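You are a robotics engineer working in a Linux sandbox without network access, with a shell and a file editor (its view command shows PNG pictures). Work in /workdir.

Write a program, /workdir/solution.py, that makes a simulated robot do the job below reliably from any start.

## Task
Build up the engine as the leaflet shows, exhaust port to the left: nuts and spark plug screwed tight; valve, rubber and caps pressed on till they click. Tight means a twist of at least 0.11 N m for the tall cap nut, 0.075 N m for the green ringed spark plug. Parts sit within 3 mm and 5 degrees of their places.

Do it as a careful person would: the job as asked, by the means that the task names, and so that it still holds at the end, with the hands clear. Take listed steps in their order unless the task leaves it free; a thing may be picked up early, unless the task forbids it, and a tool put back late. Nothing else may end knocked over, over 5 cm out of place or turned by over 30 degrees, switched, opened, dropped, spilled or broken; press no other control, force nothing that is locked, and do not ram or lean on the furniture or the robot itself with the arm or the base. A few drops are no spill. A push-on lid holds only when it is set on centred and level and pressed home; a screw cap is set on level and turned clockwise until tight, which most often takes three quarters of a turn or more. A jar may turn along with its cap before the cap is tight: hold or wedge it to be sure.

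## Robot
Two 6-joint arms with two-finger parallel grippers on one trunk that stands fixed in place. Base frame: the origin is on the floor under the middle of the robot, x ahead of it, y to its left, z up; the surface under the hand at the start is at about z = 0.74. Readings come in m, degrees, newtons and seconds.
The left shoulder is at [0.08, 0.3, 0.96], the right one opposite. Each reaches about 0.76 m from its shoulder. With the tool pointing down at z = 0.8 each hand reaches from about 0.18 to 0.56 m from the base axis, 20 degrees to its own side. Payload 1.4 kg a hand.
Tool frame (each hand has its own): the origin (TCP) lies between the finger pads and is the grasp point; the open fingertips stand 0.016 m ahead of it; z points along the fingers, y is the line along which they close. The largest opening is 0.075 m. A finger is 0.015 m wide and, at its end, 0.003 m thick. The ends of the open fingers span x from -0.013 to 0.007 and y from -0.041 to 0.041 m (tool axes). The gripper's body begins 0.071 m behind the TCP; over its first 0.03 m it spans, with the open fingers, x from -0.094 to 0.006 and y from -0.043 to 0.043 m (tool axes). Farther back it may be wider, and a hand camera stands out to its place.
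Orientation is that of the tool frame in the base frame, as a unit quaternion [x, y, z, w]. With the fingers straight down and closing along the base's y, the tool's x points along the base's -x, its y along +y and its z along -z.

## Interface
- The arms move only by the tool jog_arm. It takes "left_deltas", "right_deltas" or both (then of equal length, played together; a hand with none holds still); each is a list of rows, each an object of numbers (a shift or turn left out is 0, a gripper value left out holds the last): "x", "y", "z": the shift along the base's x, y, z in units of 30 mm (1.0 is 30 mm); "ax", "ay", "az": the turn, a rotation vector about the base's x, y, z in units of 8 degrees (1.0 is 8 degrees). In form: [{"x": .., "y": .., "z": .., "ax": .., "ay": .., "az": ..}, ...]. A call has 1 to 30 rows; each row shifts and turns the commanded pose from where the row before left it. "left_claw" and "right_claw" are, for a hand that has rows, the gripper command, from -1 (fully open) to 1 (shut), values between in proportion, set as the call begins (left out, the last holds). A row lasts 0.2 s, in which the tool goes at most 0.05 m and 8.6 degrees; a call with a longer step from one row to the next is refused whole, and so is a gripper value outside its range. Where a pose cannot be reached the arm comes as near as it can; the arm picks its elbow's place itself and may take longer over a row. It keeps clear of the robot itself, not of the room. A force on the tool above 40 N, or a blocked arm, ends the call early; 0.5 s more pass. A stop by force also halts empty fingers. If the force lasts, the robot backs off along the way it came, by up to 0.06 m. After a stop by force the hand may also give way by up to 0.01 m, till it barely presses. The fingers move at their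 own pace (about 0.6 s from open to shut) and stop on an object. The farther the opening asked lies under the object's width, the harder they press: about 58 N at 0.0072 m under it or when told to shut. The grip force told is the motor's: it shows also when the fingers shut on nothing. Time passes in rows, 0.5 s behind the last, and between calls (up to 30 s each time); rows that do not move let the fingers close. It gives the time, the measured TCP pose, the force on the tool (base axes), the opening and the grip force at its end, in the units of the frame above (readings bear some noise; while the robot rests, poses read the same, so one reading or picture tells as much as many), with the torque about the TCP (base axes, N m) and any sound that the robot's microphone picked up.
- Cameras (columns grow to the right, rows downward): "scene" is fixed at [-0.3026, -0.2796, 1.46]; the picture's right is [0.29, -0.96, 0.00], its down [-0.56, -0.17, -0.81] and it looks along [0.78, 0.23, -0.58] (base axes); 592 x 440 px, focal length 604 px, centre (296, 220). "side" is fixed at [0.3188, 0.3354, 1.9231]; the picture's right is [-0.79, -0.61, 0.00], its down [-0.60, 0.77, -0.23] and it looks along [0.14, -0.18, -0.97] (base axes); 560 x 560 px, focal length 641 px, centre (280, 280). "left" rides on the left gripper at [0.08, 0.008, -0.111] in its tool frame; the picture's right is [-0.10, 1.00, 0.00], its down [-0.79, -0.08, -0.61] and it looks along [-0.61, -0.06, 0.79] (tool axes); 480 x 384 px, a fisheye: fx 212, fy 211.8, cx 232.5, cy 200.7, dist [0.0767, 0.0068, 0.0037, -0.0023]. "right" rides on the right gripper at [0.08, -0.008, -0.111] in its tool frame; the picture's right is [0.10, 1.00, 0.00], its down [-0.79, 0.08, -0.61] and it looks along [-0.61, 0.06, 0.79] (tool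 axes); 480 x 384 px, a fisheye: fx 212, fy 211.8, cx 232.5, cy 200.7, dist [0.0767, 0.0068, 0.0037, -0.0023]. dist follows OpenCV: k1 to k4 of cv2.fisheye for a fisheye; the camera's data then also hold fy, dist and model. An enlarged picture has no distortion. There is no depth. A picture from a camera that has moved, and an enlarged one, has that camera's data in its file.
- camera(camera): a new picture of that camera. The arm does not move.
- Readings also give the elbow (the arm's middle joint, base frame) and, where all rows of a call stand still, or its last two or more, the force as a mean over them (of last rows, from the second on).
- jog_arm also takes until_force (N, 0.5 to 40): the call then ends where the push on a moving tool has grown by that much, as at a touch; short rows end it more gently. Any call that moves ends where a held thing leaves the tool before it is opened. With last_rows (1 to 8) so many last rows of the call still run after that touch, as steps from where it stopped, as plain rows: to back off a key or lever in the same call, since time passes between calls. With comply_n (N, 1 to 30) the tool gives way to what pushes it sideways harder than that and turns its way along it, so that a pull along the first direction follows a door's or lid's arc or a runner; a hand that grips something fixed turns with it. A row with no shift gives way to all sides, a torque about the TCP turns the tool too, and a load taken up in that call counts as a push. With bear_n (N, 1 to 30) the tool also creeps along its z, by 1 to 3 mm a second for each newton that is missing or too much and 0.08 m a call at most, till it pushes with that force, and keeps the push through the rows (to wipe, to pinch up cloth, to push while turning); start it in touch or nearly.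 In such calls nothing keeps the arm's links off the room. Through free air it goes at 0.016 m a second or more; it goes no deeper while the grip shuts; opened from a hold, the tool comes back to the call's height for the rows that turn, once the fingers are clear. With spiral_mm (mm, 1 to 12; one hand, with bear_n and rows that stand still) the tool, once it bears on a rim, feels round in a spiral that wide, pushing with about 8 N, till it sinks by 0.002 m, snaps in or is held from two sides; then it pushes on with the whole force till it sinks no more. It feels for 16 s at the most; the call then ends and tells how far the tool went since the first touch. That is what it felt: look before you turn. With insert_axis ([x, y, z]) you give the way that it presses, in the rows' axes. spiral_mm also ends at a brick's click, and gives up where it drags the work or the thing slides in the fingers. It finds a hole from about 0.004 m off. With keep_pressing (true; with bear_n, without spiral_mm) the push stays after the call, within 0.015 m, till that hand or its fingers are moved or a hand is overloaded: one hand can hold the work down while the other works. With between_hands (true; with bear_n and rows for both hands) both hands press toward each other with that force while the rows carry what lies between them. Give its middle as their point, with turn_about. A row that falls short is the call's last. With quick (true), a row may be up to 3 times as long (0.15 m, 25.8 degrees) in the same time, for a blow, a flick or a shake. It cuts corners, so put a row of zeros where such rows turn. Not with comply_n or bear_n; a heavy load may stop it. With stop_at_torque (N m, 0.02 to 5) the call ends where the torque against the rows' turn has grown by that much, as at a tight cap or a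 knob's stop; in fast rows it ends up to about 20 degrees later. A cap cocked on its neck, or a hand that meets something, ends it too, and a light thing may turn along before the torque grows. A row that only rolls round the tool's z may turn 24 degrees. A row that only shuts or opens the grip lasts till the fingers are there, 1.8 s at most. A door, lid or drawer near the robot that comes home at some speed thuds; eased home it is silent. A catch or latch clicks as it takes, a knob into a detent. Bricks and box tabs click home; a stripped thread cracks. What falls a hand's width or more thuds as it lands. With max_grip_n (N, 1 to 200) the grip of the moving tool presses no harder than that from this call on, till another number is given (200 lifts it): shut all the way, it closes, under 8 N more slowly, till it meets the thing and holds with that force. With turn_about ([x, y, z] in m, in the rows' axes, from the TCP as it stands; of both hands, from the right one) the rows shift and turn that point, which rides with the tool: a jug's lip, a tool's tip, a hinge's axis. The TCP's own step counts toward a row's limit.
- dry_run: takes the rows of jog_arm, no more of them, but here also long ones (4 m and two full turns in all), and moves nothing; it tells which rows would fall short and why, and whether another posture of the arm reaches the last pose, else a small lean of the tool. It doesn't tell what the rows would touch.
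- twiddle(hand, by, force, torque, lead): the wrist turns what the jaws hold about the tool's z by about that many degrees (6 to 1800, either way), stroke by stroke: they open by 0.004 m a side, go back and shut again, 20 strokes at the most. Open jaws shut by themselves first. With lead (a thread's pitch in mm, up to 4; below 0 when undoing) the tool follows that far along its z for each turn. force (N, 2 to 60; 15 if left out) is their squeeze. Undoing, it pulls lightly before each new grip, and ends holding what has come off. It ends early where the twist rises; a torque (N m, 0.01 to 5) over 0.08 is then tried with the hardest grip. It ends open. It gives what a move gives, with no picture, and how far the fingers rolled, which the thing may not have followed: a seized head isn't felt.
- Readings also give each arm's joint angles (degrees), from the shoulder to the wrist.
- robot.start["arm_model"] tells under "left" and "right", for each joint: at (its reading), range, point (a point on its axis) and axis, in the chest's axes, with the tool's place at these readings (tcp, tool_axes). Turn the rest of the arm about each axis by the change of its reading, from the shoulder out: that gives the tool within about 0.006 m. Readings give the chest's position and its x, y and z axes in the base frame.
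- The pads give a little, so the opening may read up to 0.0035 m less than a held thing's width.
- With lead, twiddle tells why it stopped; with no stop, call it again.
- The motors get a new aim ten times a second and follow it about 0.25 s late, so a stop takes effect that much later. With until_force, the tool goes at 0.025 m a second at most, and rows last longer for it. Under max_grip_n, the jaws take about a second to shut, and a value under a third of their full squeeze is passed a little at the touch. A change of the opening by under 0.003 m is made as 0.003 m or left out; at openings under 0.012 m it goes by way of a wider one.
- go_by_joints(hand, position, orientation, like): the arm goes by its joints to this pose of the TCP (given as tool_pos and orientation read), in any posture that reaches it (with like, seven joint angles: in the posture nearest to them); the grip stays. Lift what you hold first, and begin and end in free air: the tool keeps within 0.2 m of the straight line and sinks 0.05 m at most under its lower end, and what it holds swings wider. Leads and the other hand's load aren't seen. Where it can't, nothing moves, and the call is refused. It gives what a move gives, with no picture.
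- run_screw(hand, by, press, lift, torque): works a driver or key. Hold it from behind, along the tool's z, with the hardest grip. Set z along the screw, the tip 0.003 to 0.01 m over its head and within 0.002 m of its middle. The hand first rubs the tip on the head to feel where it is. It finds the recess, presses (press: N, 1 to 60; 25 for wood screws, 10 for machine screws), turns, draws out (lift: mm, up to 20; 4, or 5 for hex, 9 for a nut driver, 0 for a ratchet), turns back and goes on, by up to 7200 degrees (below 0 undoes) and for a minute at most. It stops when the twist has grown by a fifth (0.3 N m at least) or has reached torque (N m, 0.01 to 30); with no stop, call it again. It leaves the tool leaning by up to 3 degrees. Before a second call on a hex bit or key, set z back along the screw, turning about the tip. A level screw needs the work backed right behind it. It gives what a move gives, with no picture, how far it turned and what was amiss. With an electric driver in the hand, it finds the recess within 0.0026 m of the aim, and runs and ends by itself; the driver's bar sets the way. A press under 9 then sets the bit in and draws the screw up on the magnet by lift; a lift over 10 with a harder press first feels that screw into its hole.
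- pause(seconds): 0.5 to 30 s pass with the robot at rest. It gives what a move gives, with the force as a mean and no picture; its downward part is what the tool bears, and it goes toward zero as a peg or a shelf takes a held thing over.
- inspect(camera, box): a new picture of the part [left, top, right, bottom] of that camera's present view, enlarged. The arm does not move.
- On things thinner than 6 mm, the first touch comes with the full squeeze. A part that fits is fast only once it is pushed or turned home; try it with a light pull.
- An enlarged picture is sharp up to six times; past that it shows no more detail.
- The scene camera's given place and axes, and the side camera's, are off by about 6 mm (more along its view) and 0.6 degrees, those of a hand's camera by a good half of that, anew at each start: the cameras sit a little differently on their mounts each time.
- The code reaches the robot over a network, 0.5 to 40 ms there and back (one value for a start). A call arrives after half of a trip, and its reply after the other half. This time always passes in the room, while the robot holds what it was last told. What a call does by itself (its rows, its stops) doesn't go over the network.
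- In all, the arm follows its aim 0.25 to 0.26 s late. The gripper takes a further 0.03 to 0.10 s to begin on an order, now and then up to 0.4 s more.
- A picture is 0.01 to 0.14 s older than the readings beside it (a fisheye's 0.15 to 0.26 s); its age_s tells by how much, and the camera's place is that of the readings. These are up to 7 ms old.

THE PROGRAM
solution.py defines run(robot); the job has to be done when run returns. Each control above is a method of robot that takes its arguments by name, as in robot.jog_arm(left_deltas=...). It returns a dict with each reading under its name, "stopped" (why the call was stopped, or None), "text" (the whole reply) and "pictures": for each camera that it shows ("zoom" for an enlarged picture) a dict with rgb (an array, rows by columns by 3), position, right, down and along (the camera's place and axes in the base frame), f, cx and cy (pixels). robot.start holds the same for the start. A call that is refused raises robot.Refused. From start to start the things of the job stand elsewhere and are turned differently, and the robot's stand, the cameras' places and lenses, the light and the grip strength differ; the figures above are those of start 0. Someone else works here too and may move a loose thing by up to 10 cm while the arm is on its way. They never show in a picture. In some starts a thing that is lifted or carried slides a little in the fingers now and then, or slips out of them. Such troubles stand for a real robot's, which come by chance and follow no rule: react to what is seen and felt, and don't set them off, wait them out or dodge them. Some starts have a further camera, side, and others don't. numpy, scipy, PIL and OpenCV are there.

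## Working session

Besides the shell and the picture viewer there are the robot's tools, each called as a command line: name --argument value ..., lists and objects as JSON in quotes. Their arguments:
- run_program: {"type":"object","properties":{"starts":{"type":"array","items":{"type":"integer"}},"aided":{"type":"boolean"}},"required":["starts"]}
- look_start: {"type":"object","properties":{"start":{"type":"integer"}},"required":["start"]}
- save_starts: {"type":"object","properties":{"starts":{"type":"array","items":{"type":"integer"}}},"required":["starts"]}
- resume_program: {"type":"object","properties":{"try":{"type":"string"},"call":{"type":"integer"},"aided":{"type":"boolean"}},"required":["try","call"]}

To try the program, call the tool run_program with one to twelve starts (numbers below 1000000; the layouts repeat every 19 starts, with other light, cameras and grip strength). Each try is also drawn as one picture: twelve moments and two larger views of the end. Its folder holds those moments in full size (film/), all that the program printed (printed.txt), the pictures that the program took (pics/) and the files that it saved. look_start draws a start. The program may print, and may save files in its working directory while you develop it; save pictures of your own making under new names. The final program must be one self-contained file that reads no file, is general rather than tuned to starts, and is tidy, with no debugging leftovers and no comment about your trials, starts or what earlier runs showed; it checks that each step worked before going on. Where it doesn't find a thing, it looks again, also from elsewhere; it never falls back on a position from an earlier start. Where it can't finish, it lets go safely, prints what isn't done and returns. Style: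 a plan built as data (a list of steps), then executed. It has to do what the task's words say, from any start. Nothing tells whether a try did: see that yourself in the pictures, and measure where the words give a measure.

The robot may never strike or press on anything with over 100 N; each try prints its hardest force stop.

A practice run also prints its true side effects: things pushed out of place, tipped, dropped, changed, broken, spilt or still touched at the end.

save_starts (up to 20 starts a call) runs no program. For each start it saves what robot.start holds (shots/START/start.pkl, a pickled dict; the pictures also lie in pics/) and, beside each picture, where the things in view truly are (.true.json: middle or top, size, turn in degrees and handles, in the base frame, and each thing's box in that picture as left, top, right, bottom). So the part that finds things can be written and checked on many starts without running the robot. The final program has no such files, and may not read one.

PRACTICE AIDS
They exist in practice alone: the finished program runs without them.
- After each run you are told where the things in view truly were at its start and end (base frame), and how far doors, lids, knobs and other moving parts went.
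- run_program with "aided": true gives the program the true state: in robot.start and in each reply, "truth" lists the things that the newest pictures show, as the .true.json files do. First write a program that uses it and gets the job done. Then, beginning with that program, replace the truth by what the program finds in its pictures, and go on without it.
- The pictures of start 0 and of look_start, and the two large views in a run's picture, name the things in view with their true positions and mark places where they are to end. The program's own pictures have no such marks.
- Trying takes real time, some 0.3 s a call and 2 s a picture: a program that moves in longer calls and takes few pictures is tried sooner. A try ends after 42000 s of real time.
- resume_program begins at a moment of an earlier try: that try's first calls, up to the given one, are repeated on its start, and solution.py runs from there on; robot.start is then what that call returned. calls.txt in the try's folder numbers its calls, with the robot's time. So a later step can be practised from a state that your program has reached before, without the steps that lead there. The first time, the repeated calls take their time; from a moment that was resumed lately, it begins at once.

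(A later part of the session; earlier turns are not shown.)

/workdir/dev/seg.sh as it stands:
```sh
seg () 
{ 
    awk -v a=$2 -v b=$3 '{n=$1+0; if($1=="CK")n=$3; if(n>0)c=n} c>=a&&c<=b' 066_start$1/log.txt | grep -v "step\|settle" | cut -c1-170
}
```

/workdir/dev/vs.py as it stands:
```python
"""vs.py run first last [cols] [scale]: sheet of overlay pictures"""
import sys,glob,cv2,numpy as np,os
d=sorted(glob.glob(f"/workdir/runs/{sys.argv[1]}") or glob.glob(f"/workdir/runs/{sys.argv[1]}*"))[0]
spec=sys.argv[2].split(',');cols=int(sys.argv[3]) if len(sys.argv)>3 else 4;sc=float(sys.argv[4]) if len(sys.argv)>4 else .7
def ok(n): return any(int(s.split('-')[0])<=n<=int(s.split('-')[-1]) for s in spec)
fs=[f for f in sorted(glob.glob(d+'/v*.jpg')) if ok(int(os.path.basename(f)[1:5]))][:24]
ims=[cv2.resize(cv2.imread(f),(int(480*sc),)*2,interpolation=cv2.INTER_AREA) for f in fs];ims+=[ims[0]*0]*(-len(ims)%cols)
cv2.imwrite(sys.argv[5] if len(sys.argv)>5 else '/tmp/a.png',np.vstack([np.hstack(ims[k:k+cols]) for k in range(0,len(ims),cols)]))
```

```bash
cd /workdir/runs; . ../dev/seg.sh; seg 16 2040 2100 | cut -c1-150; echo =====;  seg 10 1375 1417 | cut -c1-150; cd ../dev; python3 vs.py 066_start16 2075-2104 6 0.5 /tmp/a.png; python3 vs.py 066_start10 1395-1422 6 0.5 /tmp/b.png; python3 -c "
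import cv2,numpy as np
cv2.imwrite('/tmp/a.png',np.vstack([cv2.imread('/tmp/a.png'),cv2.imread('/tmp/b.png')]))"
```

```text
2040 load nut 0.23 [ 14.61 -15.81  -1.69 -15.61 -21.6   -6.61] opening 14.10
2041 triangulate [0.21 0.17 0.15 0.12 0.24 0.11 0.02 0.11 0.05]
2041 off [0.12 4.82] height -0.04 [ 0.23 -0.5  -0.  ]
2045 line up [0.9  0.26 0.   0.19 0.   0.17] [ 1.47 -1.45  0.18] part [-0.12  0.02  0.27  0.3  -0.18  0.28] sd [0.19 0.15 0.11]
2046 load nut 0.55 [ 0.53 -0.31 -1.67  1.88  5.12 -0.08] opening 14.10
2047 load nut 0.61 [ 0.71 -0.34 -2.16  2.18  5.89 -0.04] opening 14.10
2048 triangulate [ 0.26  0.18  0.13  0.17  0.15  0.1  -0.02  0.08  0.05]
2048 off [-7.73  2.51] height 11.16 [ 5.1  -2.48  0.03]
2052 line up [0.62 0.25 0.   0.24 0.   0.25] [0.82 0.14 0.17] part [ 0.5  -0.14 -1.51  0.72  3.44 -0.11] sd [0.21 0.3  0.16]
2053 load nut 0.22 [-0.87  1.3  -3.25 -0.66 12.8  -0.2 ] opening 14.10
2054 load nut 0.47 [ -6.   -17.     1.49 -44.38 -22.04 -16.54] opening 14.10
2055 triangulate [0.25 0.11 0.11 0.07 0.09 0.08 0.06 0.04 0.07]
2055 off [-2.22  2.79] height 2.03 [ 3.85 -1.73  0.  ]
2059 line up [0.7  0.22 0.   0.21 0.   0.22] [-0.85  0.42 -1.11] part [ 0.32  0.04 -0.33  0.1  -0.18  0.4 ] sd [0.14 0.17 0.16]
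2060 load nut 0.35 [ 0.21 -0.35 -3.16 -0.36  9.27 -0.84] opening 14.10
2061 load nut 0.35 [-17.07  -1.5  -18.35 -32.09  28.24   1.87] opening 14.10
2062 triangulate [0.24 0.13 0.11 0.1  0.1  0.1  0.1  0.09 0.08]
2062 off [ 5.51 -1.44] height -1.76 [ 2.51 -1.34 -0.  ]
2066 line up [0.71 0.31 0.   0.22 0.   0.18] [ 1.28 -0.27  0.45] part [-0.29 -0.16 -0.03 -0.96  1.4  -1.46] sd [0.13 0.12 0.14]
2067 load nut 0.32 [-1.35  2.4  -4.99 -0.   17.53  0.3 ] opening 14.10
2068 load nut 0.50 [ -9.27  10.74 -26.   -33.34  26.05   3.69] opening 14.10
2069 triangulate [0.23 0.22 0.12 0.11 0.09 0.   0.08 0.07 0.12]
2069 off [7.63 0.05] height -3.08 [ 2.08 -0.66 -0.01]
2073 line up [0.   0.29 0.   0.15 0.   0.17] [-0.67  1.03  0.28] part [ 1.05 -0.04 -0.43  0.16  0.43  1.23] sd [0.25 0.57 0.38]
2074 load nut 0.09 [  4.59  -6.31   6.83 -44.4   -6.12  -2.24] opening 14.10
2075 load nut 0.40 [  8.79   3.08   7.31   0.65 -22.27  -4.79] opening 14.10
2076 triangulate [0.24 0.22 0.08 0.12 0.08 0.02 0.07 0.06 0.05]
2076 off [-4.79  1.06] height 5.27 [ 0.27 -1.65  0.01]
2080 line up [0.   0.27 0.   0.17 0.   0.14] [ 0.13  0.23 -0.01] part [ 1.77  0.08 -1.42  0.33  1.67 -1.15] sd [0.23 0.58 0.4 ]
2081 load nut 0.16 [-4.01  5.41 -8.94 -0.02 14.12 -0.23] opening 14.10
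2082 load nut 0.45 [ -7.17 -15.1   -5.7    0.03 -31.66  -0.21] opening 14.10
2083 triangulate [0.25 0.24 0.1  0.14 0.08 0.11 0.07 0.01 0.03]
2083 off [3.5  0.35] height 3.84 [ 2.06 -0.57  0.01]
2084   sink 9.84 short -2.92
2087 line up [0.   0.3  0.   0.22 0.   0.2 ] [ 0.01 -0.76  0.38] part [-0.03 -0.04 -0.84 -0.37  4.3   0.34] sd [0.23 0.57 0.41]
2088 load nut 0.17 [-1.6   6.27 -6.33  3.    6.7  -0.34] opening 14.10
2089 load nut 0.41 [ -4.63 -14.32   8.02  -0.46 -32.49  -0.13] opening 14.10
2090 triangulate [0.24 0.18 0.1  0.07 0.07 0.13 0.06 0.1  0.05]
2090 lowered [-2.03 -1.53 -3.05 -5.95  2.22 -0.  ]
2091   sink 3.00 short -2.01
2092 start 0 [-1.5  -1.53  7.59 -5.43  2.6  18.46]
CK call 2095 t 2244 cpu 268 placed nut
2095 stroke right 25 24.00
2098 orient right [-1.46 -0.52 -0.27 -0.59 -0.09  0.46]
2099 gauge 0.25 [-2.48 -1.87  3.41] tilt 1.02 phase 3.17
nut: the nut is not to be seen on its thread
CK call 2099 t 2251 cpu 269 trouble
2100 stroke right 25 24.00
=====
1376 grip 14.00 of 15.00 38.20 [-0.33  0.42  0.14  0.24  0.39  0.09]
1378 load nut 0.90 [-0.72 -0.12 -0.12 -0.08 -0.08 -0.07] opening 14.00
1381 load nut 0.93 [-0.11 -0.02  0.19  0.02  0.03  0.02] opening 14.00
1382 watched True
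1383 orient right [ 0.69 -1.74 -1.14  0.14  0.19  0.16]
1384 orient left [ 2.87 -0.75 -0.07 -0.1  -0.18  0.16]
1385 load nut 0.93 [-0.03 -0.    0.06 -0.01  0.01  0.01] opening 14.00
1389 line up [0.93 0.86 0.87 0.89 0.81 0.89] [-1.95 -0.5  -2.1 ] part [-0.34  0.01  0.48  0.09  0.12 -0.07] sd [0.11 0.08 0.04]
1389 off [2.14 1.79] height 3.99 [-0.85 -0.85 -0.  ]
1393 line up [0.94 0.88 0.88 0.83 0.81 0.85] [ 1.03 -0.46  0.53] part [ 0.61  0.04 -0.87  0.07 -0.05  0.28] sd [0.11 0.08 0.04]
1393 off [1.18 0.97] height 3.81 [-0.23 -0.7  -0.  ]
1397 line up [0.91 0.88 0.87 0.81 0.82 0.84] [-0.6   0.   -0.32] part [-0.28 -0.05  0.42  0.07  0.07 -0.12] sd [0.11 0.08 0.04]
1397 off [1.27 1.01] height 3.39 [ 0.35 -0.76 -0.  ]
1401 line up [0.94 0.84 0.9  0.81 0.8  0.84] [ 0.04  0.19 -0.02] part [-0.02  0.01  0.02 -0.04 -0.07  0.01] sd [0.11 0.08 0.04]
1401 off [0.61 0.22] height 3.42 [ 0.76 -0.72 -0.  ]
1402   sink 9.42 short 2.50
1405 line up [0.92 0.77 0.82 1.   0.81 0.93] [ 0.12 -0.23  1.24] part [-0.06 -0.02 -0.03  0.24  0.1  -0.01] sd [0.12 0.09 0.04]
1405 lowered [-0.71 -0.14 -0.76 -0.55  0.42 -0.  ]
1406   shake 3 [-0.9  -1.04 -4.38  0.28  0.42 -0.36]
1410 line up [0.92 0.83 0.76 0.   0.76 0.  ] [0.4  1.   0.32] part [-0.09  0.03  0.43 -0.06 -0.1  -0.11] sd [0.13 0.1  0.04]
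1410 lowered [-0.31 -0.18 -3.95 -0.16  0.08 -0.  ]
1411   sink 3.00 short 1.66
1412 start 105 [-0.31 -0.34  6.44 -0.23  0.11 -1.66]
nut: the left arm was stopped: stopped in row 6 (left hand): the force on the tool passed its limit at 40 N (the readings are from after the stop); th
CK call 1416 t 1348 cpu 194 trouble
1416 stroke left 25 60.00
```

View /tmp/a.png

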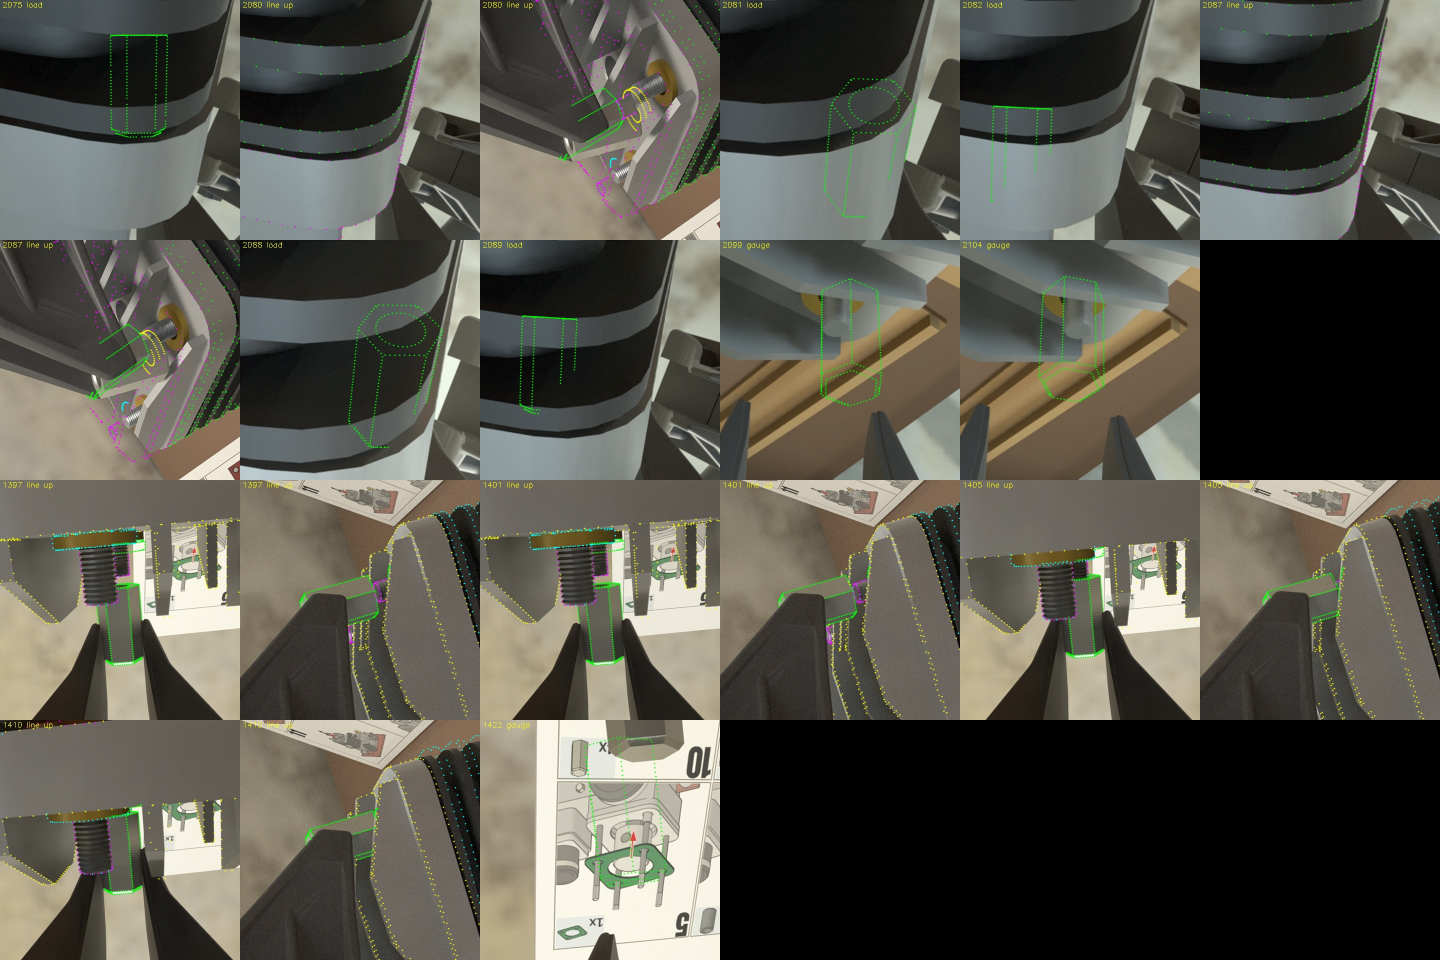

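```bash
cd /workdir/runs; . ../dev/seg.sh; seg 5 455 585 | grep -v "orient\|examine\|line up"| cut -c1-130; echo; seg 5 586 960 | grep "lowered\|shake\|CK\|standing\|plan\|watched\|grip\|barrel:" | cut -c1-150
```

```text
457 off [ 1.71 -0.04] height 7.15 [-0.83 -0.86  0.28]
461 off [-1.82  2.14] height 9.26 [-0.35 -0.4   0.13]
465 off [-0.88  1.  ] height 4.58 [-0.36 -0.46  0.02]
469 off [-0.42  0.15] height 5.34 [-0.44 -0.53  0.04]
470   sink 12.34 short -0.09
473 lowered [ 0.28  0.31 -4.58  0.65  0.78 -0.12]
477 off [ 0.97 -1.89] height 3.83 [-0.37 -0.55 -0.01]
481 off [-1.62  1.09] height 3.81 [ 0.04 -0.31 -0.08]
485 off [-0.91  0.44] height 2.69 [-0.   -0.39 -0.09]
489 off [ 0.23 -0.57] height 1.56 [-0.2  -0.65 -0.11]
493 off [ 1.93 -1.52] height 5.68 [-0.24 -0.68 -0.17]
497 off [-0.03  0.36] height 5.24 [-0.05 -0.6  -0.14]
CK call 500 t 512 cpu 74 placed base gasket
502 locate base gasket [0.51 0.5  0.52 0.68 0.53 0.53] [-0.57 -0.04 11.75 -1.12  2.91 -0.6 ]
502 standing 13.28 False
509   sink 7.00 short -0.49
517 locate base gasket [0.58 0.57 0.47 0.77 0.5  0.46] [ 0.29 -0.03 13.43 -1.7   4.66 -0.88]
517 standing 15.87 False
526   sink 7.00 short 1.34
534 locate base gasket [0.58 0.52 0.46 0.78 0.5  0.53] [-0.43 -0.88 12.84 -1.1   4.91 -0.73]
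534 standing 15.42 False
541   sink 7.00 short 0.27
549 locate base gasket [0.52 0.48 0.62 0.78 0.62 0.45] [-0.2  -0.24 13.05 -1.79 -0.4  -0.6 ]
549 standing 13.99 False
558   sink 7.00 short 1.51
566 locate base gasket [0.63 0.57 0.54 0.93 0.52 0.53] [ 2.54 -0.43 11.43  0.51 -0.05 -0.2 ]
566 standing 11.70 False
base gasket: the base gasket does not go home
CK call 566 t 598 cpu 77 trouble
568 locate base gasket [0.43 0.44 0.73 0.45 0.5  0.56] [ 0.92  1.68  7.05  2.34  3.35 -0.96]
568 standing 9.16 False
575   sink 7.00 short 0.90
583 locate base gasket [0.96 0.98 0.43 0.22 0.45 0.75] [-0.06  0.71  0.89  0.22 -0.23  0.52]
583 standing 1.05 False
CK call 583 t 619 cpu 78 done 6 base gasket

601 plan barrel 0.78 [('left', 'hold 74 lean 60', 'skew 0', 45, [0.0, 0.0, 0.08], 1.0)]
613 grip 29.90 of 30.61 57.60 [-0.07  0.12  1.01  1.17 -0.38 -0.6 ]
618 watched True
643 lowered [ -1.14   0.71 -10.4    2.97  -0.29  -0.5 ]
660 lowered [ -0.73   0.59 -10.82   1.02   0.84  -0.25]
719 lowered [-2.56  3.6   2.88  1.46  1.61 -0.67]
779 lowered [-3.12  5.1   0.65  0.95  1.42 -0.82]
869 lowered [-4.36  6.24 -2.22  1.36  1.18 -0.56]
950 lowered [-6.02  5.61 -5.81  0.25  1.2   2.03]
barrel: the barrel does not go on
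CK call 951 t 837 cpu 128 trouble
barrel: the left arm finds no free way
CK call 956 t 845 cpu 131 trouble
barrel: the left arm finds no free way
CK call 957 t 848 cpu 133 trouble
CK call 958 t 851 cpu 135 crash
```

```bash
cd /workdir/runs; . ../dev/seg.sh; seg 9 508 895 | grep "lowered\|shake\|CK\|standing\|plan\|watched\|grip\|barrel:\|sink\|put down" | cut -c1-150; cd ../dev; python3 vs.py 066_start5 500-566 6 0.5 /tmp/a.png
```

```text
508 standing 0.45 False
CK call 508 t 552 cpu 80 done 6 base gasket
519 plan barrel 3.50 [('left', 'hold 83 lean 24', 'skew 0', 42, [-0.24, -0.0, 0.0], 1.0), ('right', 'hold 72 lean 48', 'skew 0', 43, [0.0, -0.0, 0.08]
532 grip 27.50 of 27.95 51.80 [ 0.45 -0.37  0.69  0.06 -0.54 -0.11]
barrel: the left arm was stopped: stopped in row 9 (left hand): the held thing left the tool; the commanded pose is now the measured one
CK call 533 t 593 cpu 83 trouble
556 plan barrel 3.64 [('left', 'hold 52 lean 18', 'skew 0', 42, [-0.24, -0.02, 0.0], 1.0), ('right', 'hold 102 lean 48', 'skew 0', 43, [-0.0, -0.0, 0.
570 grip 27.50 of 28.04 52.30 [-0.17  0.44  0.56 -0.46 -0.15 -0.86]
577 put down True [-3.96  1.03  3.81  0.52  0.5  -0.25]
598 plan barrel 0.83 [('right', 'hold 102 lean 48', 'skew 0', 43, [-0.0, -0.0, 0.08], 1.0)]
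613 grip 28.50 of 28.67 51.80 [ 0.62 -0.12  1.99  0.69  0.09 -1.  ]
623 watched True
639   sink 14.13 short 0.66
642 lowered [-1.65  0.35 -6.12 -0.58  1.48  0.15]
648   sink 14.76 short 2.36
651 lowered [-0.37  0.36 -3.91 -0.27  0.33  0.51]
711   sink 15.36 short 2.68
712   sink 15.36 short 1.51
715 lowered [ 3.74  1.68 -3.41 -1.39  0.35 -0.09]
770   sink 18.48 short 3.51
771   sink 18.48 short 0.82
774 lowered [ 6.93  1.58 -4.73 -0.35 -0.11  0.51]
829   sink 18.82 short 1.48
832 lowered [ 8.7   2.61 -3.67 -0.08 -0.31  0.64]
887   sink 18.40 short 1.85
890 lowered [10.58  2.02 -2.13 -0.29 -0.68  0.39]
barrel: the barrel does not go on
CK call 891 t 874 cpu 130 trouble
barrel: the right arm was stopped: stopped in row 3 (right hand): the held thing left the tool; the commanded pose is now the measured one
CK call 893 t 877 cpu 130 trouble
```

View /tmp/a.png

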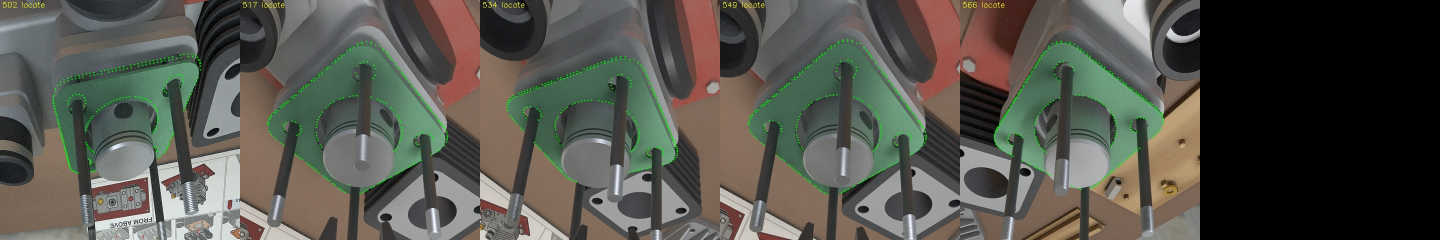

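```bash
cd /workdir; wc src/*.py; cat src/e_arm.py
```

```text
   279   1289  10409 src/a_geometry.py
   262   1192   8748 src/b_shapes.py
   278   1750  13940 src/c_vision.py
   154   1139   8542 src/d_linkage.py
   498   3119  26105 src/e_arm.py
   187   1074   9360 src/f_start.py
   457   3372  25122 src/g_parts.py
   267   1848  15268 src/gr_finder.py
   166    992   8748 src/gs_survey.py
   427   2690  23118 src/h_skills.py
    24    282   1598 src/i_plan.py
   271   1513  13504 src/j_job.py
  3270  20260 164462 total
# ---------------------------------------------------------------- the room and the arms

class Body(Frame):
    """A thing with a shape and a pose."""

    def __init__(self, name, shape, T, parent=None, halo=-0.25 * MM):
        super().__init__(T, parent, shape)
        self.name, self.halo = name, halo

    def centre(self):
        return apply(self.world(), self.shape.middle)


def trunk_shape():
    s = Shape(10)
    s.box((-250, -431, 785), (150, 431, 850), "black")
    for side in (1, -1):
        s.lathe([(54, 850), (54, 1015)], "black", at(60, side * 300))
    s.box((-160, -50, 895), (-30, 50, 1500), "black")
    return s.finish()


class Room:
    """Everything that stands on or by the bench."""

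    def __init__(self):
        self.trunk = Body("trunk", trunk_shape(), np.eye(4))
        self.bodies = []
        self.engine = None
        self.walls = np.zeros((0, 4))

    def clearance(self, balls, skip=(), table=True):
        """The least gap between the balls (rows of x, y, z and radius) and the things."""
        balls = balls.reshape(-1, 4)
        least = (balls[:, 2] - balls[:, 3]).min() - TABLE if table else 1.0
        for wall in self.walls:
            least = min(least, (balls[:, :3] @ wall[:3] + wall[3] - balls[:, 3]).min())
        low, high = (balls[:, :3] - balls[:, 3:]).min(0), (balls[:, :3] + balls[:, 3:]).max(0)
        for body in self.bodies:
            centre = body.centre()
            if body not in skip and norm(centre - np.clip(centre, low, high)) < body.shape.radius + 0.04:
                least = min(least, body.shape.gap(apply(inv(body.world()), balls[:, :3]), balls[:, 3]))
        return least

    def touching(self, balls, skip):
        """For each set of balls: whether any of them is inside a thing."""
        hit = np.zeros(len(balls), bool)
        for body in self.bodies + [self.trunk]:
            near = np.linalg.norm(balls[:, 0, :3] - body.centre(), axis=1) < body.shape.radius + 0.22
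            for chunk in np.array_split(np.flatnonzero(near & ~hit & (body not in skip)), len(balls) // 300 + 1):
                points, radii = apply(inv(body.world()), balls[chunk, :, :3]), balls[chunk, :, 3]
                inside = np.linalg.norm(points - np.clip(points, body.shape.low, body.shape.high), axis=2) <= radii
                inside[inside] = body.shape.distance(points[inside]) < radii[inside]
                hit[chunk] = inside.any(1)
        return hit

    def floor(self, points):
        """The height of what there is to rest on under each point."""
        heights = np.full(points.shape[:-1], TABLE)
        for body in self.bodies:
            if body.shape.floors:
                local = apply(inv(body.world()), points)
                for x, y, wide, deep, top in body.shape.floors:
                    heights[(np.abs(local[..., 0] - x) < wide) & (np.abs(local[..., 1] - y) < deep)] = TABLE + top
        return heights

    def dropped(self, shape, T):
        """A pose, lowered or raised till the shape rests on something."""
        points = apply(T, shape.skin[:, :3])
        return shifted(T, Z * (self.floor(points) - points[:, 2]).max())


def carried(poses, balls):
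    """Balls given in a frame, at each of its poses."""
    points = balls[:, :3] @ np.swapaxes(poses[..., :3, :3], -1, -2) + poses[..., None, :3, 3]
    return np.concatenate([points, np.broadcast_to(balls[:, 3:], points.shape[:-1] + (1,))], -1)


def hand_balls(opening):
    """Balls that cover the hand; those far from the fingertips are padded, since their place is less sure."""
    finger = FINGER_BALLS + [0, opening / 2, 0, 0]
    balls = np.vstack([finger, finger * [1, -1, 1, 1], PALM_BALLS])
    balls[:, 3] += 0.03 * np.maximum(np.linalg.norm(balls[:, :3] * [1, 0, 1], axis=1) - 0.02, 0)
    return balls


def stance(yaw, pitch, roll=0.0):
    """Tool orientations that lean from straight down towards a heading, then roll about the fingers."""
    return turns(2, yaw) @ turns(1, -pitch) @ DOWN @ turns(2, roll)


def poses_of(positions, matrices):
    T = np.zeros(np.broadcast_shapes(np.shape(positions)[:-1], np.shape(matrices)[:-2]) + (4, 4))
    T[..., :3, :3], T[..., :3, 3], T[..., 3, 3] = matrices, positions, 1
    return T


FOLDED = np.radians([-5, -52, 130, 58, 90, 0])
ROOM_TO_LIMITS = 4 * DEG
MOST_OPEN = 0.075
JOINT_COST = np.array([1.5, 1.0, 1.0, 0.6, 0.6, 0.4])
UNLOADED = np.array([True, False, False, False, True, True])
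JITTER = np.array([0.08, 0.13, 0.17, 0.2, 0.2, 0.3]) * DEG
TUG = np.array([1.7, 1.15, 1.15, 1.15, 1.15, 1.15])
STIFFNESS = np.array([80.0, 80.0, 80.0, 10.0, 10.0, 10.0])


class Arm:
    """One arm with its hand and camera. Poses are the true ones, as far as they are known."""

    def __init__(self, robot, side, room):
        self.robot, self.side, self.room = robot, side, room
        self.linkage = Linkage(robot.start, side)
        self.lens = robot.start["pictures"][side]
        self.other = self.load = self.command = None
        self.gripped = 0.0
        self.fix, self.fixed_at = np.eye(4), FOLDED
        self.q, self.slack = FOLDED, np.zeros(6)
        self.adrift, self.clicks, self.bench = True, 0, None
        self.boost, self.tugged = TUG, np.zeros(6)
        self.droop, self.drag, self.lessons = np.radians([0, -0.3, 0, 0, 0, 0]), np.zeros(6), np.zeros(6)
        self.read(robot.start)
        axes = rot(rotvec(np.c_[self.lens["right"], self.lens["down"], self.lens["along"]]))
        self.mount = inv(self.told) @ pose(self.lens["position"], axes)

    # ---- readings

    def read(self, reply):
        self.reply = reply
        self.told = pose(reply[self.side + "_tool_pos"], Rotation.from_quat(reply[self.side + "_orientation"]).as_matrix())
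        before, self.q = self.q, self.linkage.angles(reply[self.side + "_joint angles"], self.told[:3, 3])
        self.opening = float(reply[self.side + "_opening"])
        if self.command is None:
            self.command = self.q
        self.aim = self.command - self.burden(self.q)
        lead = self.aim - self.q
        loose = np.where(np.abs(lead) > 0.15 * DEG, np.sign(lead), self.slack + (self.q - before) / (0.16 * DEG))
        self.slack = np.clip(np.where(UNLOADED, loose, lead / self.friction(self.q)), -1, 1)
        self.hand = Frame(self.correction(self.q) @ self.modelled())
        self.fingers = [Body("finger", shape, pose((0, side * self.opening / 2, 0)), self.hand, 0.6 * MM)
                        for side, shape in FINGERS.items()]
        self.palm = Body("palm", PALM, np.eye(4), self.hand, 3 * MM)
        if self.load is not None:
            self.load.parent = self.hand

    def modelled(self):
        return self.linkage.true(self.q, self.slack)[2]

    def correction(self, q):
        """What the last sighting of the engine added to the model; it fades away from that posture."""
        share = math.exp(-(norm(q - self.fixed_at) / 0.6) ** 2)
        anchor = self.linkage.links(self.fixed_at)[2]
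        return blend(anchor, self.fix @ anchor, share) @ inv(anchor)

    def learn(self):
        """Keep what a fit has found of the hand's pose."""
        self.fix, self.fixed_at = self.hand.T @ inv(self.modelled()), self.q

    def postures(self, T):
        """The readings that give these poses of the hand, and the room left to the joints' limits."""
        middle = self.linkage.readings(T.reshape(-1, 4, 4)[-1])[0]
        return self.linkage.readings(inv(self.correction(middle)) @ T)

    def heft(self, q):
        """The torque with which each joint carries the load."""
        if self.load is None:
            return 0.0
        points, axes, T = self.linkage.links(q)
        centre = (T @ np.r_[apply(self.load.T, self.load.shape.middle), 1])[..., None, :3]
        return self.load.kind.weight * np.cross(axes, centre - points)[..., 2]

    def friction(self, q):
        """How far the command must be ahead of each joint to keep it moving."""
        degrees = np.array([0.48, 0.35, 0.6, 1.0, 0.95, 0.74]) + np.abs(self.linkage.weight(q)) * [0, 0.12, 0.08, 0.25, 0, 0]
        return (degrees + np.abs(self.heft(q)) * np.array([0, 0.18, 0.13, 0.7, 0.7, 0.7])) * DEG + self.drag

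    def burden(self, q):
        """How far the command must be ahead of each joint to carry the arm and its load."""
        return self.droop + self.heft(q) / STIFFNESS

    # ---- keeping clear

    def limb_balls(self, q):
        points, axes, _ = self.linkage.true(q)
        back = unit(points[..., 2, :] - points[..., 3, :])
        knee = points[..., 2, :] + 0.055 * np.cross(axes[..., 2, :], back)
        spans = [(points[..., 1, :], points[..., 2, :], 5, 0.05), (knee, points[..., 3, :], 6, 0.045),
                 (points[..., 4, :], points[..., 4, :] - 0.06 * axes[..., 4, :], 3, 0.04)]
        return np.stack([np.concatenate([a + (b - a) * share, np.full(a.shape[:-1] + (1,), radius)], -1)
                         for a, b, count, radius in spans for share in np.linspace(0, 1, count)], -2)

    def outline(self, q):
        """A few coarse balls for the whole arm."""
        hand = np.array([(-0.04, 0, -0.15, 0.04), (-0.07, 0, -0.07, 0.06), (-0.02, 0, -0.07, 0.06),
                         (-0.01, 0, -0.015, 0.045), (0.04, 0, -0.122, 0.025), (0.088, 0, -0.122, 0.025)])
        if self.load is not None:
            hand = np.vstack([hand, np.r_[apply(self.load.T, self.load.shape.middle), self.load.shape.radius]])
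        return np.concatenate([self.limb_balls(q), carried(self.linkage.true(q)[2], hand)], -2)

    def apart(self, q, other_q):
        """The least gap between the arms, beyond that which the robot keeps by itself."""
        a, b = self.outline(q).reshape(-1, 1, 4), self.other.outline(other_q).reshape(1, -1, 4)
        return float((np.linalg.norm(a[..., :3] - b[..., :3], axis=2) - a[..., 3] - b[..., 3]).min()) - 0.022

    def clearance(self, q, opening=None, skip=(), table=True):
        """The least gap between the empty arm, in any of these postures, and the room or the trunk."""
        balls, limbs = hand_balls(self.opening if opening is None else opening), self.limb_balls(q)
        hand, told = carried(self.linkage.true(q)[2], balls), carried(self.linkage.links(q)[2], balls[:-6])
        outer = np.concatenate([part for one in (hand, told) for part in (one[..., ::4, :], one[..., -len(PALM_BALLS):, :])]
                               + [limbs[..., 6:, :] + [0, 0, 0, 0.01]], -2).reshape(-1, 4)
        least = min(self.room.trunk.shape.gap(outer[:, :3], outer[:, 3]) - 0.008,
                    self.room.clearance(limbs[..., 3:, :], skip) - 0.006)
        return least if least < 0 else min(least, self.room.clearance(hand, skip, table))

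    def free(self, path):
        """The least gap on a way through open space, the load and the other arm included."""
        skip = [self.load]
        least = min(self.apart(path, self.other.q), self.clearance(path, skip=skip))
        if self.load is not None and least > 0:
            load = carried(self.linkage.true(path)[2] @ self.load.T, self.load.shape.skin)
            outer = load.reshape(-1, 4)
            least = min(least, self.room.clearance(load, skip), self.room.trunk.shape.gap(outer[:, :3], outer[:, 3]))
        return least

    def divided(self, corners, shift, turn_by):
        """Postures along straight lines in joint space, close enough for the tool to move in such steps."""
        path = [corners[0][None]]
        for a, b in zip(corners, corners[1:]):
            T = self.linkage.links(np.linspace(a, b, 9))[2]
            steps = np.array([gap(P, Q) for P, Q in zip(T, T[1:])])
            count = 8 * max(np.linalg.norm(steps[:, :3], axis=1).max() / shift,
                            np.linalg.norm(steps[:, 3:], axis=1).max() / turn_by)
            path.append(np.linspace(a, b, int(count) + 2)[1:])
        return np.vstack(path)

    def detours(self, start, goal):
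        yield []
        for lift in (8, 16, 28):
            up = np.array([0, -lift, 0, lift / 2, 0, 0]) * DEG
            yield [(start + goal) / 2 + up]
            yield [start + up]
            yield [goal + up]
            yield [start + up, goal + up]
        yield [np.r_[q[0], FOLDED[1:]] for q in (start, goal)]
        chance = np.random.default_rng(0)
        for spread in np.linspace(0.1, 0.5, 60):
            up = np.array([0, -spread, 0, 0, 0, 0])
            yield [q + up + chance.normal(0, spread / 2, 6) for q in (start, goal)]

    def route(self, goal):
        """Corners in joint space of a free way to a posture."""
        ends = [min(self.free(q[None]), 0.02) - 0.003 for q in (self.q, goal)]
        limits = self.linkage.limits + [ROOM_TO_LIMITS, -ROOM_TO_LIMITS]
        for detour in self.detours(self.q, goal):
            corners = [self.q] + [np.clip(q, np.maximum(limits[:, 0], [-2, -2, 0.5, -2, 0, -3]), limits[:, 1])
                                  for q in detour] + [goal]
            path = self.divided(corners, 0.02, 8 * DEG)
            if (self.free(path[:3]) > min(ends) and self.free(path[-3:]) > min(ends)
                    and (len(path) < 7 or self.free(path[3:-3]) > max(min(ends), 0.012))):
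                return corners
        raise Trouble(f"the {self.side} arm finds no free way")

    # ---- moving

    def play(self, aims, **options):
        """Command these postures, one a row. Tells why the arm stopped early, if it did."""
        rows, last, aims = [], self.linkage.links(self.command)[2], np.asarray(aims)
        for T in self.linkage.links(aims + self.burden(aims))[2]:
            step = gap(last, T)
            count = int(max(norm(step[:3]) / 0.049, norm(step[3:]) / (8.5 * DEG))) + 1
            values = np.r_[step[:3] / 0.03, step[3:] / (8 * DEG)] / count
            for k in range(count):
                rows.append((dict(zip(("x", "y", "z", "ax", "ay", "az"), values.tolist())),
                             pose(last[:3, 3] + step[:3] * (k + 1) / count,
                                  rot(step[3:] * (k + 1) / count) @ last[:3, :3])))
            last = T
        for first in range(0, len(rows), 30):
            part = rows[first:first + 30]
            try:
                reply = self.robot.jog_arm(**{self.side + "_deltas": [row for row, _ in part]}, **options)
            except self.robot.Refused as refusal:
                return str(refusal)
            self.clicks += any(sound in reply["text"].partition("heard")[2] for sound in ("snap", "click"))
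            trouble = reply["stopped"] or ("out of reach" if "out of reach" in reply["text"] else None)
            self.command = None if trouble else self.linkage.solve(part[-1][1])[0]
            self.read(reply)
            if trouble:
                self.adrift = self.other.adrift = True
                return trouble
        return None

    def follow(self, path, rest=2, push=0.0, free=False, wait=0, **options):
        """Go along postures, with the command ahead of each joint by its friction and by a push."""
        path, self.tugged = np.vstack([self.q, path]), np.zeros(6)
        leads, lead = [], np.clip((self.aim - self.q) / self.friction(self.q), -1, 1)
        for k in range(1, len(path)):
            ahead = path[min(k + 2, len(path) - 1)] - path[k - 1]
            moving = np.minimum(np.abs(ahead) / (0.12 * DEG), 1) ** 2
            lead = moving * np.sign(ahead) + (1 - moving) * lead * 0.5
            leads.append(lead)
        aims = path[1:] + np.array(leads) * (self.friction(path[1:]) - self.linkage.errors[PLAY]) + push
        eased = [path[-1]] if self.load is not None and self.load.kind.weight else []
        trouble = self.play(np.vstack([self.q] * wait + [aims] + [aims[-1]] * rest + eased), **options)
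        record('follow', self, path)
        if trouble:
            raise Trouble(f"the {self.side} arm was stopped: {trouble}")
        if free and rest > 1 and not eased:
            way = np.sign(path[-1] - path[-2]) * (np.abs(path[-1] - path[-2]) > 0.2 * DEG)
            self.lessons += np.abs(way)
            change = np.abs(way) * np.clip(self.q - path[-1], -DEG, DEG) * np.maximum(1 / (self.lessons + 6), 0.04)
            self.droop, self.drag = self.droop - change, np.maximum(self.drag - change * way, -0.25 * DEG)

    def travel(self, goal, rest=2):
        """Go through open space to a posture."""
        if self.adrift:
            self.anchor()
        speed = 0.04 if self.load is None else 0.032
        self.follow(self.divided(self.route(goal), speed, 8 * DEG)[1:], rest, free=True)
        if np.abs(self.q - goal).max() > 6 * DEG:
            raise Trouble(f"the {self.side} arm did not get through")

    def anchor(self):
        """Set the command anew: the rows only add to it, and it is not known exactly at the start or after a stop."""
        T = self.linkage.links(self.command)[2]
        try:
            reply = self.robot.go_by_joints(hand=self.side, position=T[:3, 3].tolist(),
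                                            orientation=Rotation.from_matrix(T[:3, :3]).as_quat().tolist(),
                                            like=list(self.reply[self.side + "_joint angles"]))
        except self.robot.Refused:
            return
        self.adrift = False
        self.read(reply)

    def park(self):
        if np.abs(self.q - FOLDED).max() > 6 * DEG:
            self.travel(FOLDED, rest=0)

    def retreat(self):
        """Lift the hand and its load till they are clear of things."""
        for _ in range(6):
            if self.free(self.q[None]) > 0.006:
                return
            goal = shifted(self.hand.T, 0.025 * (exit_way(self.hand.T) if self.load is None else Z))
            if self.postures(goal)[1] < 0:
                return
            self.glide(goal, step=0.008, rest=1)

    def glide(self, goal, step=0.012, rest=2, free=False):
        """Go straight to a pose."""
        way = gap(self.hand.T, goal)
        count = int(max(norm(way[:3]) / step, norm(way[3:]) / (500 * step * DEG))) + 1
        path, room = self.postures(np.array([blend(self.hand.T, goal, (k + 1) / count) for k in range(count)]))
        if room.min() < -3 * DEG:
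            raise Trouble(f"the {self.side} arm cannot reach")
        self.follow(path, rest, free=free)

    def sinking(self, point):
        """The way in which a point of the hand goes down when the shoulder alone turns."""
        return unit(self.linkage.jacobian(self.q, point)[:3, 1])

    def nudge_by(self, error, point, weights):
        """Make up for a small shift and turn of a point of the hand, by a short tug on the fewest joints."""
        J, error, options = weights @ self.linkage.jacobian(self.q, point), weights @ error, []
        for chosen in itertools.product((0, 1), repeat=6):
            step = np.linalg.solve((J * chosen).T @ (J * chosen) + 1e-4 * np.eye(6), (J * chosen).T @ error)
            options.append((norm(error - J @ step) ** 2 + norm(J * chosen * JITTER) ** 2, step))
        step = min(options[1:], key=lambda option: option[0])[1]
        way, start, play = np.sign(step), self.q, self.linkage.errors[PLAY]
        link = start + play * self.slack
        end, friction = link + step - play * way, self.friction(start) * way
        boost = np.where(way * self.tugged > 0, self.boost, TUG)
        tug, hold = (np.where(step, end + friction * share, self.aim) for share in (boost, 0.55))
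        self.play([tug, tug, hold])
        share = (self.q + play * self.slack - link) / np.where(step, step, np.nan)
        trace('   step', self.side, step / DEG, 'share', share, 'boost', boost, 'friction', friction / DEG)
        boost = np.clip(boost + 0.16 * (share < 0.35) - 0.16 * (share > 1.5), TUG - 0.3, TUG + 0.65)
        self.boost, self.tugged = np.where(step, boost, self.boost), np.where(step, way, self.tugged)

    def settle(self, goal, tolerance=1.2 * MM, tries=4):
        """Bring the fingertips close to where a pose puts them."""
        weights = np.diag([1, 1, 1, 0.02, 0.02, 0.02])
        for _ in range(tries):
            error = gap(self.hand.T, goal)
            trace('settle', weights @ error * 1000)
            if norm(weights @ error) < tolerance:
                break
            self.nudge_by(error, self.hand.T[:3, 3], weights)

    def sink(self, point, depth):
        """Lower a point of the hand by turning the shoulder alone, which keeps it from straying sideways."""
        rate = -self.linkage.jacobian(self.q, point)[2, 1]
        end, lead = self.q[1] + depth / rate, self.friction(self.q)[1] * 1.1
        aims = np.tile(self.q + (self.aim - self.q) * 0.5, (6, 1))
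        for _ in range(2 + bool(np.any(self.heft(self.q)))):
            aims[:, 1] = np.interp(range(6), (0, 4), (self.q[1], end)) + lead
            self.play(aims)
            trace('  sink', depth * 1000, 'short', (end - self.q[1]) * rate * 1000)
            if (end - self.q[1]) * rate < 2.5 * MM:
                break
            lead += min(end - self.q[1], 0.6 * DEG)

    def leaning(self, force, point):
        """The lead of the command with which a point of the hand pushes with a force."""
        torque = self.linkage.jacobian(self.q, point)[:3].T @ force
        return torque / STIFFNESS

    def shake(self, point, radius, twist, force):
        """Stir a point of the hand round in small circles, and twist it to and fro, while it pushes down."""
        shares = np.abs(np.sin(np.linspace(0, math.pi, 22)[1:])) ** 0.5
        circles = [shifted(about(point, rot(Z * twist * share * math.sin(k * 0.6))) @ self.hand.T,
                           radius * share * compass(k * math.pi / 4)) for k, share in enumerate(shares)]
        push = np.outer(np.maximum.accumulate(shares), self.leaning(-force * Z, point))
        self.follow(self.postures(np.array(circles))[0], rest=1, push=push)
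        trace('  shake', force, G6(circles[-1], self.hand.T))
        self.play([self.q])

    def press(self, point, force):
        """Push a point of the hand down with a force, and ease off again."""
        if self.adrift:
            self.anchor()
        start, lead = self.q, self.leaning(-force * Z, point)
        way = gap(*self.linkage.links(np.array([start, start + lead]))[2])
        shares = np.linspace(0, 1, min(int(max(norm(way[:3]) / 0.03, norm(way[3:]) / (6 * DEG))) + 2, 14))
        self.play(start + np.r_[shares[1:], 1, 1, shares[-2::-1]][:, None] * lead)

    def claw(self, opening, force=200):
        """The order to open or shut the fingers; they press with this force at the most."""
        return {self.side + "_claw": float(np.clip(1 - 2 * opening / MOST_OPEN, -1, 1)), "max_grip_n": force}

    def has_lost(self):
        return self.load is not None and self.opening < 0.4 * self.gripped

    def jaws(self, opening, force=200, rows=1):
        return self.play([self.aim] * rows, **self.claw(opening, force))

    # ---- seeing

    def box_round(self, centre, half):
        """The box of the fisheye picture whose enlargement covers a square, given as slopes off the axis."""
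        lens = self.lens
        matrix = np.array([[lens["f"], 0, lens["cx"]], [0, lens.get("fy", lens["f"]), lens["cy"]], [0, 0, 1.0]])
        dist, size = np.array(lens["dist"], float), lens["rgb"].shape[1::-1]
        corners = np.array([[-1, -1], [1, -1], [1, 1], [-1, 1.0]])
        pixels = cv2.fisheye.distortPoints((centre + half * corners)[None], matrix, dist)[0]
        box = np.array([max(pixels[0, 0], pixels[3, 0]), max(pixels[0, 1], pixels[1, 1]),
                        min(pixels[1, 0], pixels[2, 0]), min(pixels[2, 1], pixels[3, 1])])
        box[:2] = np.clip(box[:2], 0, np.array(size) - 20.0)
        box[2:] = np.clip(box[2:], box[:2] + 20, size)
        return box.tolist()

    def picture(self, point, radius):
        """An enlarged picture of the ball round a point."""
        local = apply(inv(self.hand.T @ self.mount), point)
        depth = max(local[2], 0.03)
        half = min(max(radius * norm(local) / depth ** 2, 0.17), 1.1)
        reply = self.robot.inspect(camera=self.side, box=self.box_round(np.clip(local[:2] / depth, -1.3, 1.3), half))
        view = View(reply["pictures"]["zoom"], Frame(self.mount, self.hand))
        view.arm, view.covers = self, self.fingers + [self.palm]
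        view.limbs = np.vstack([self.limb_balls(self.q)[:11], self.other.outline(self.other.q)])
        return view

    def cover(self):
        """The arm as another camera sees it."""
        return self.fingers + [self.palm, Body("camera", CAMERA, np.eye(4), self.hand, 2 * MM)]

    def viewpoints(self, point, far, rise, want=None):
        """Postures from which the camera sees a point past the fingers, the most convenient first."""
        outward = heading(point - self.linkage.foot)
        yaw, pitch, roll, distance = (a.ravel() for a in np.meshgrid(
            outward + np.arange(-180, 180, 15) * DEG, np.arange(90 - rise[1], 91 - rise[0], 8) * DEG,
            np.array([-70, -35, 0, 35, 70]) * DEG, np.linspace(*far, 4)))
        R = stance(yaw, pitch, roll)
        eyes = point - R[:, :, 2] * distance[:, None]
        R = R @ turns(1, np.array(11 * DEG))
        q, room = self.linkage.readings(poses_of(eyes - R @ self.mount[:3, 3], R))
        cost = np.linalg.norm((q - self.q) * JOINT_COST, axis=1) + 8 * (distance - far[0])
        if want is not None:
            cost += want(eyes)
        order = [k for k in np.argsort(cost) if room[k] > 2 * ROOM_TO_LIMITS]
        return q[order], eyes[order]

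    def face(self, point, far=(0.2, 0.32), rise=(35, 90), want=None, sees=None, avoid=None):
        """Take the camera to where it sees a point. Tells whether there is such a place."""
        ways = 0
        for q, eye in zip(*self.viewpoints(point, far, rise, want)):
            if avoid is not None and self.apart(q, avoid) < 0.008:
                continue
            if (sees is None or sees(eye)) and self.free(q[None]) > 0.025:
                try:
                    self.travel(q, rest=3)
                    return True
                except Trouble:
                    ways += 1
                    if ways > 2:
                        break
        return False
```

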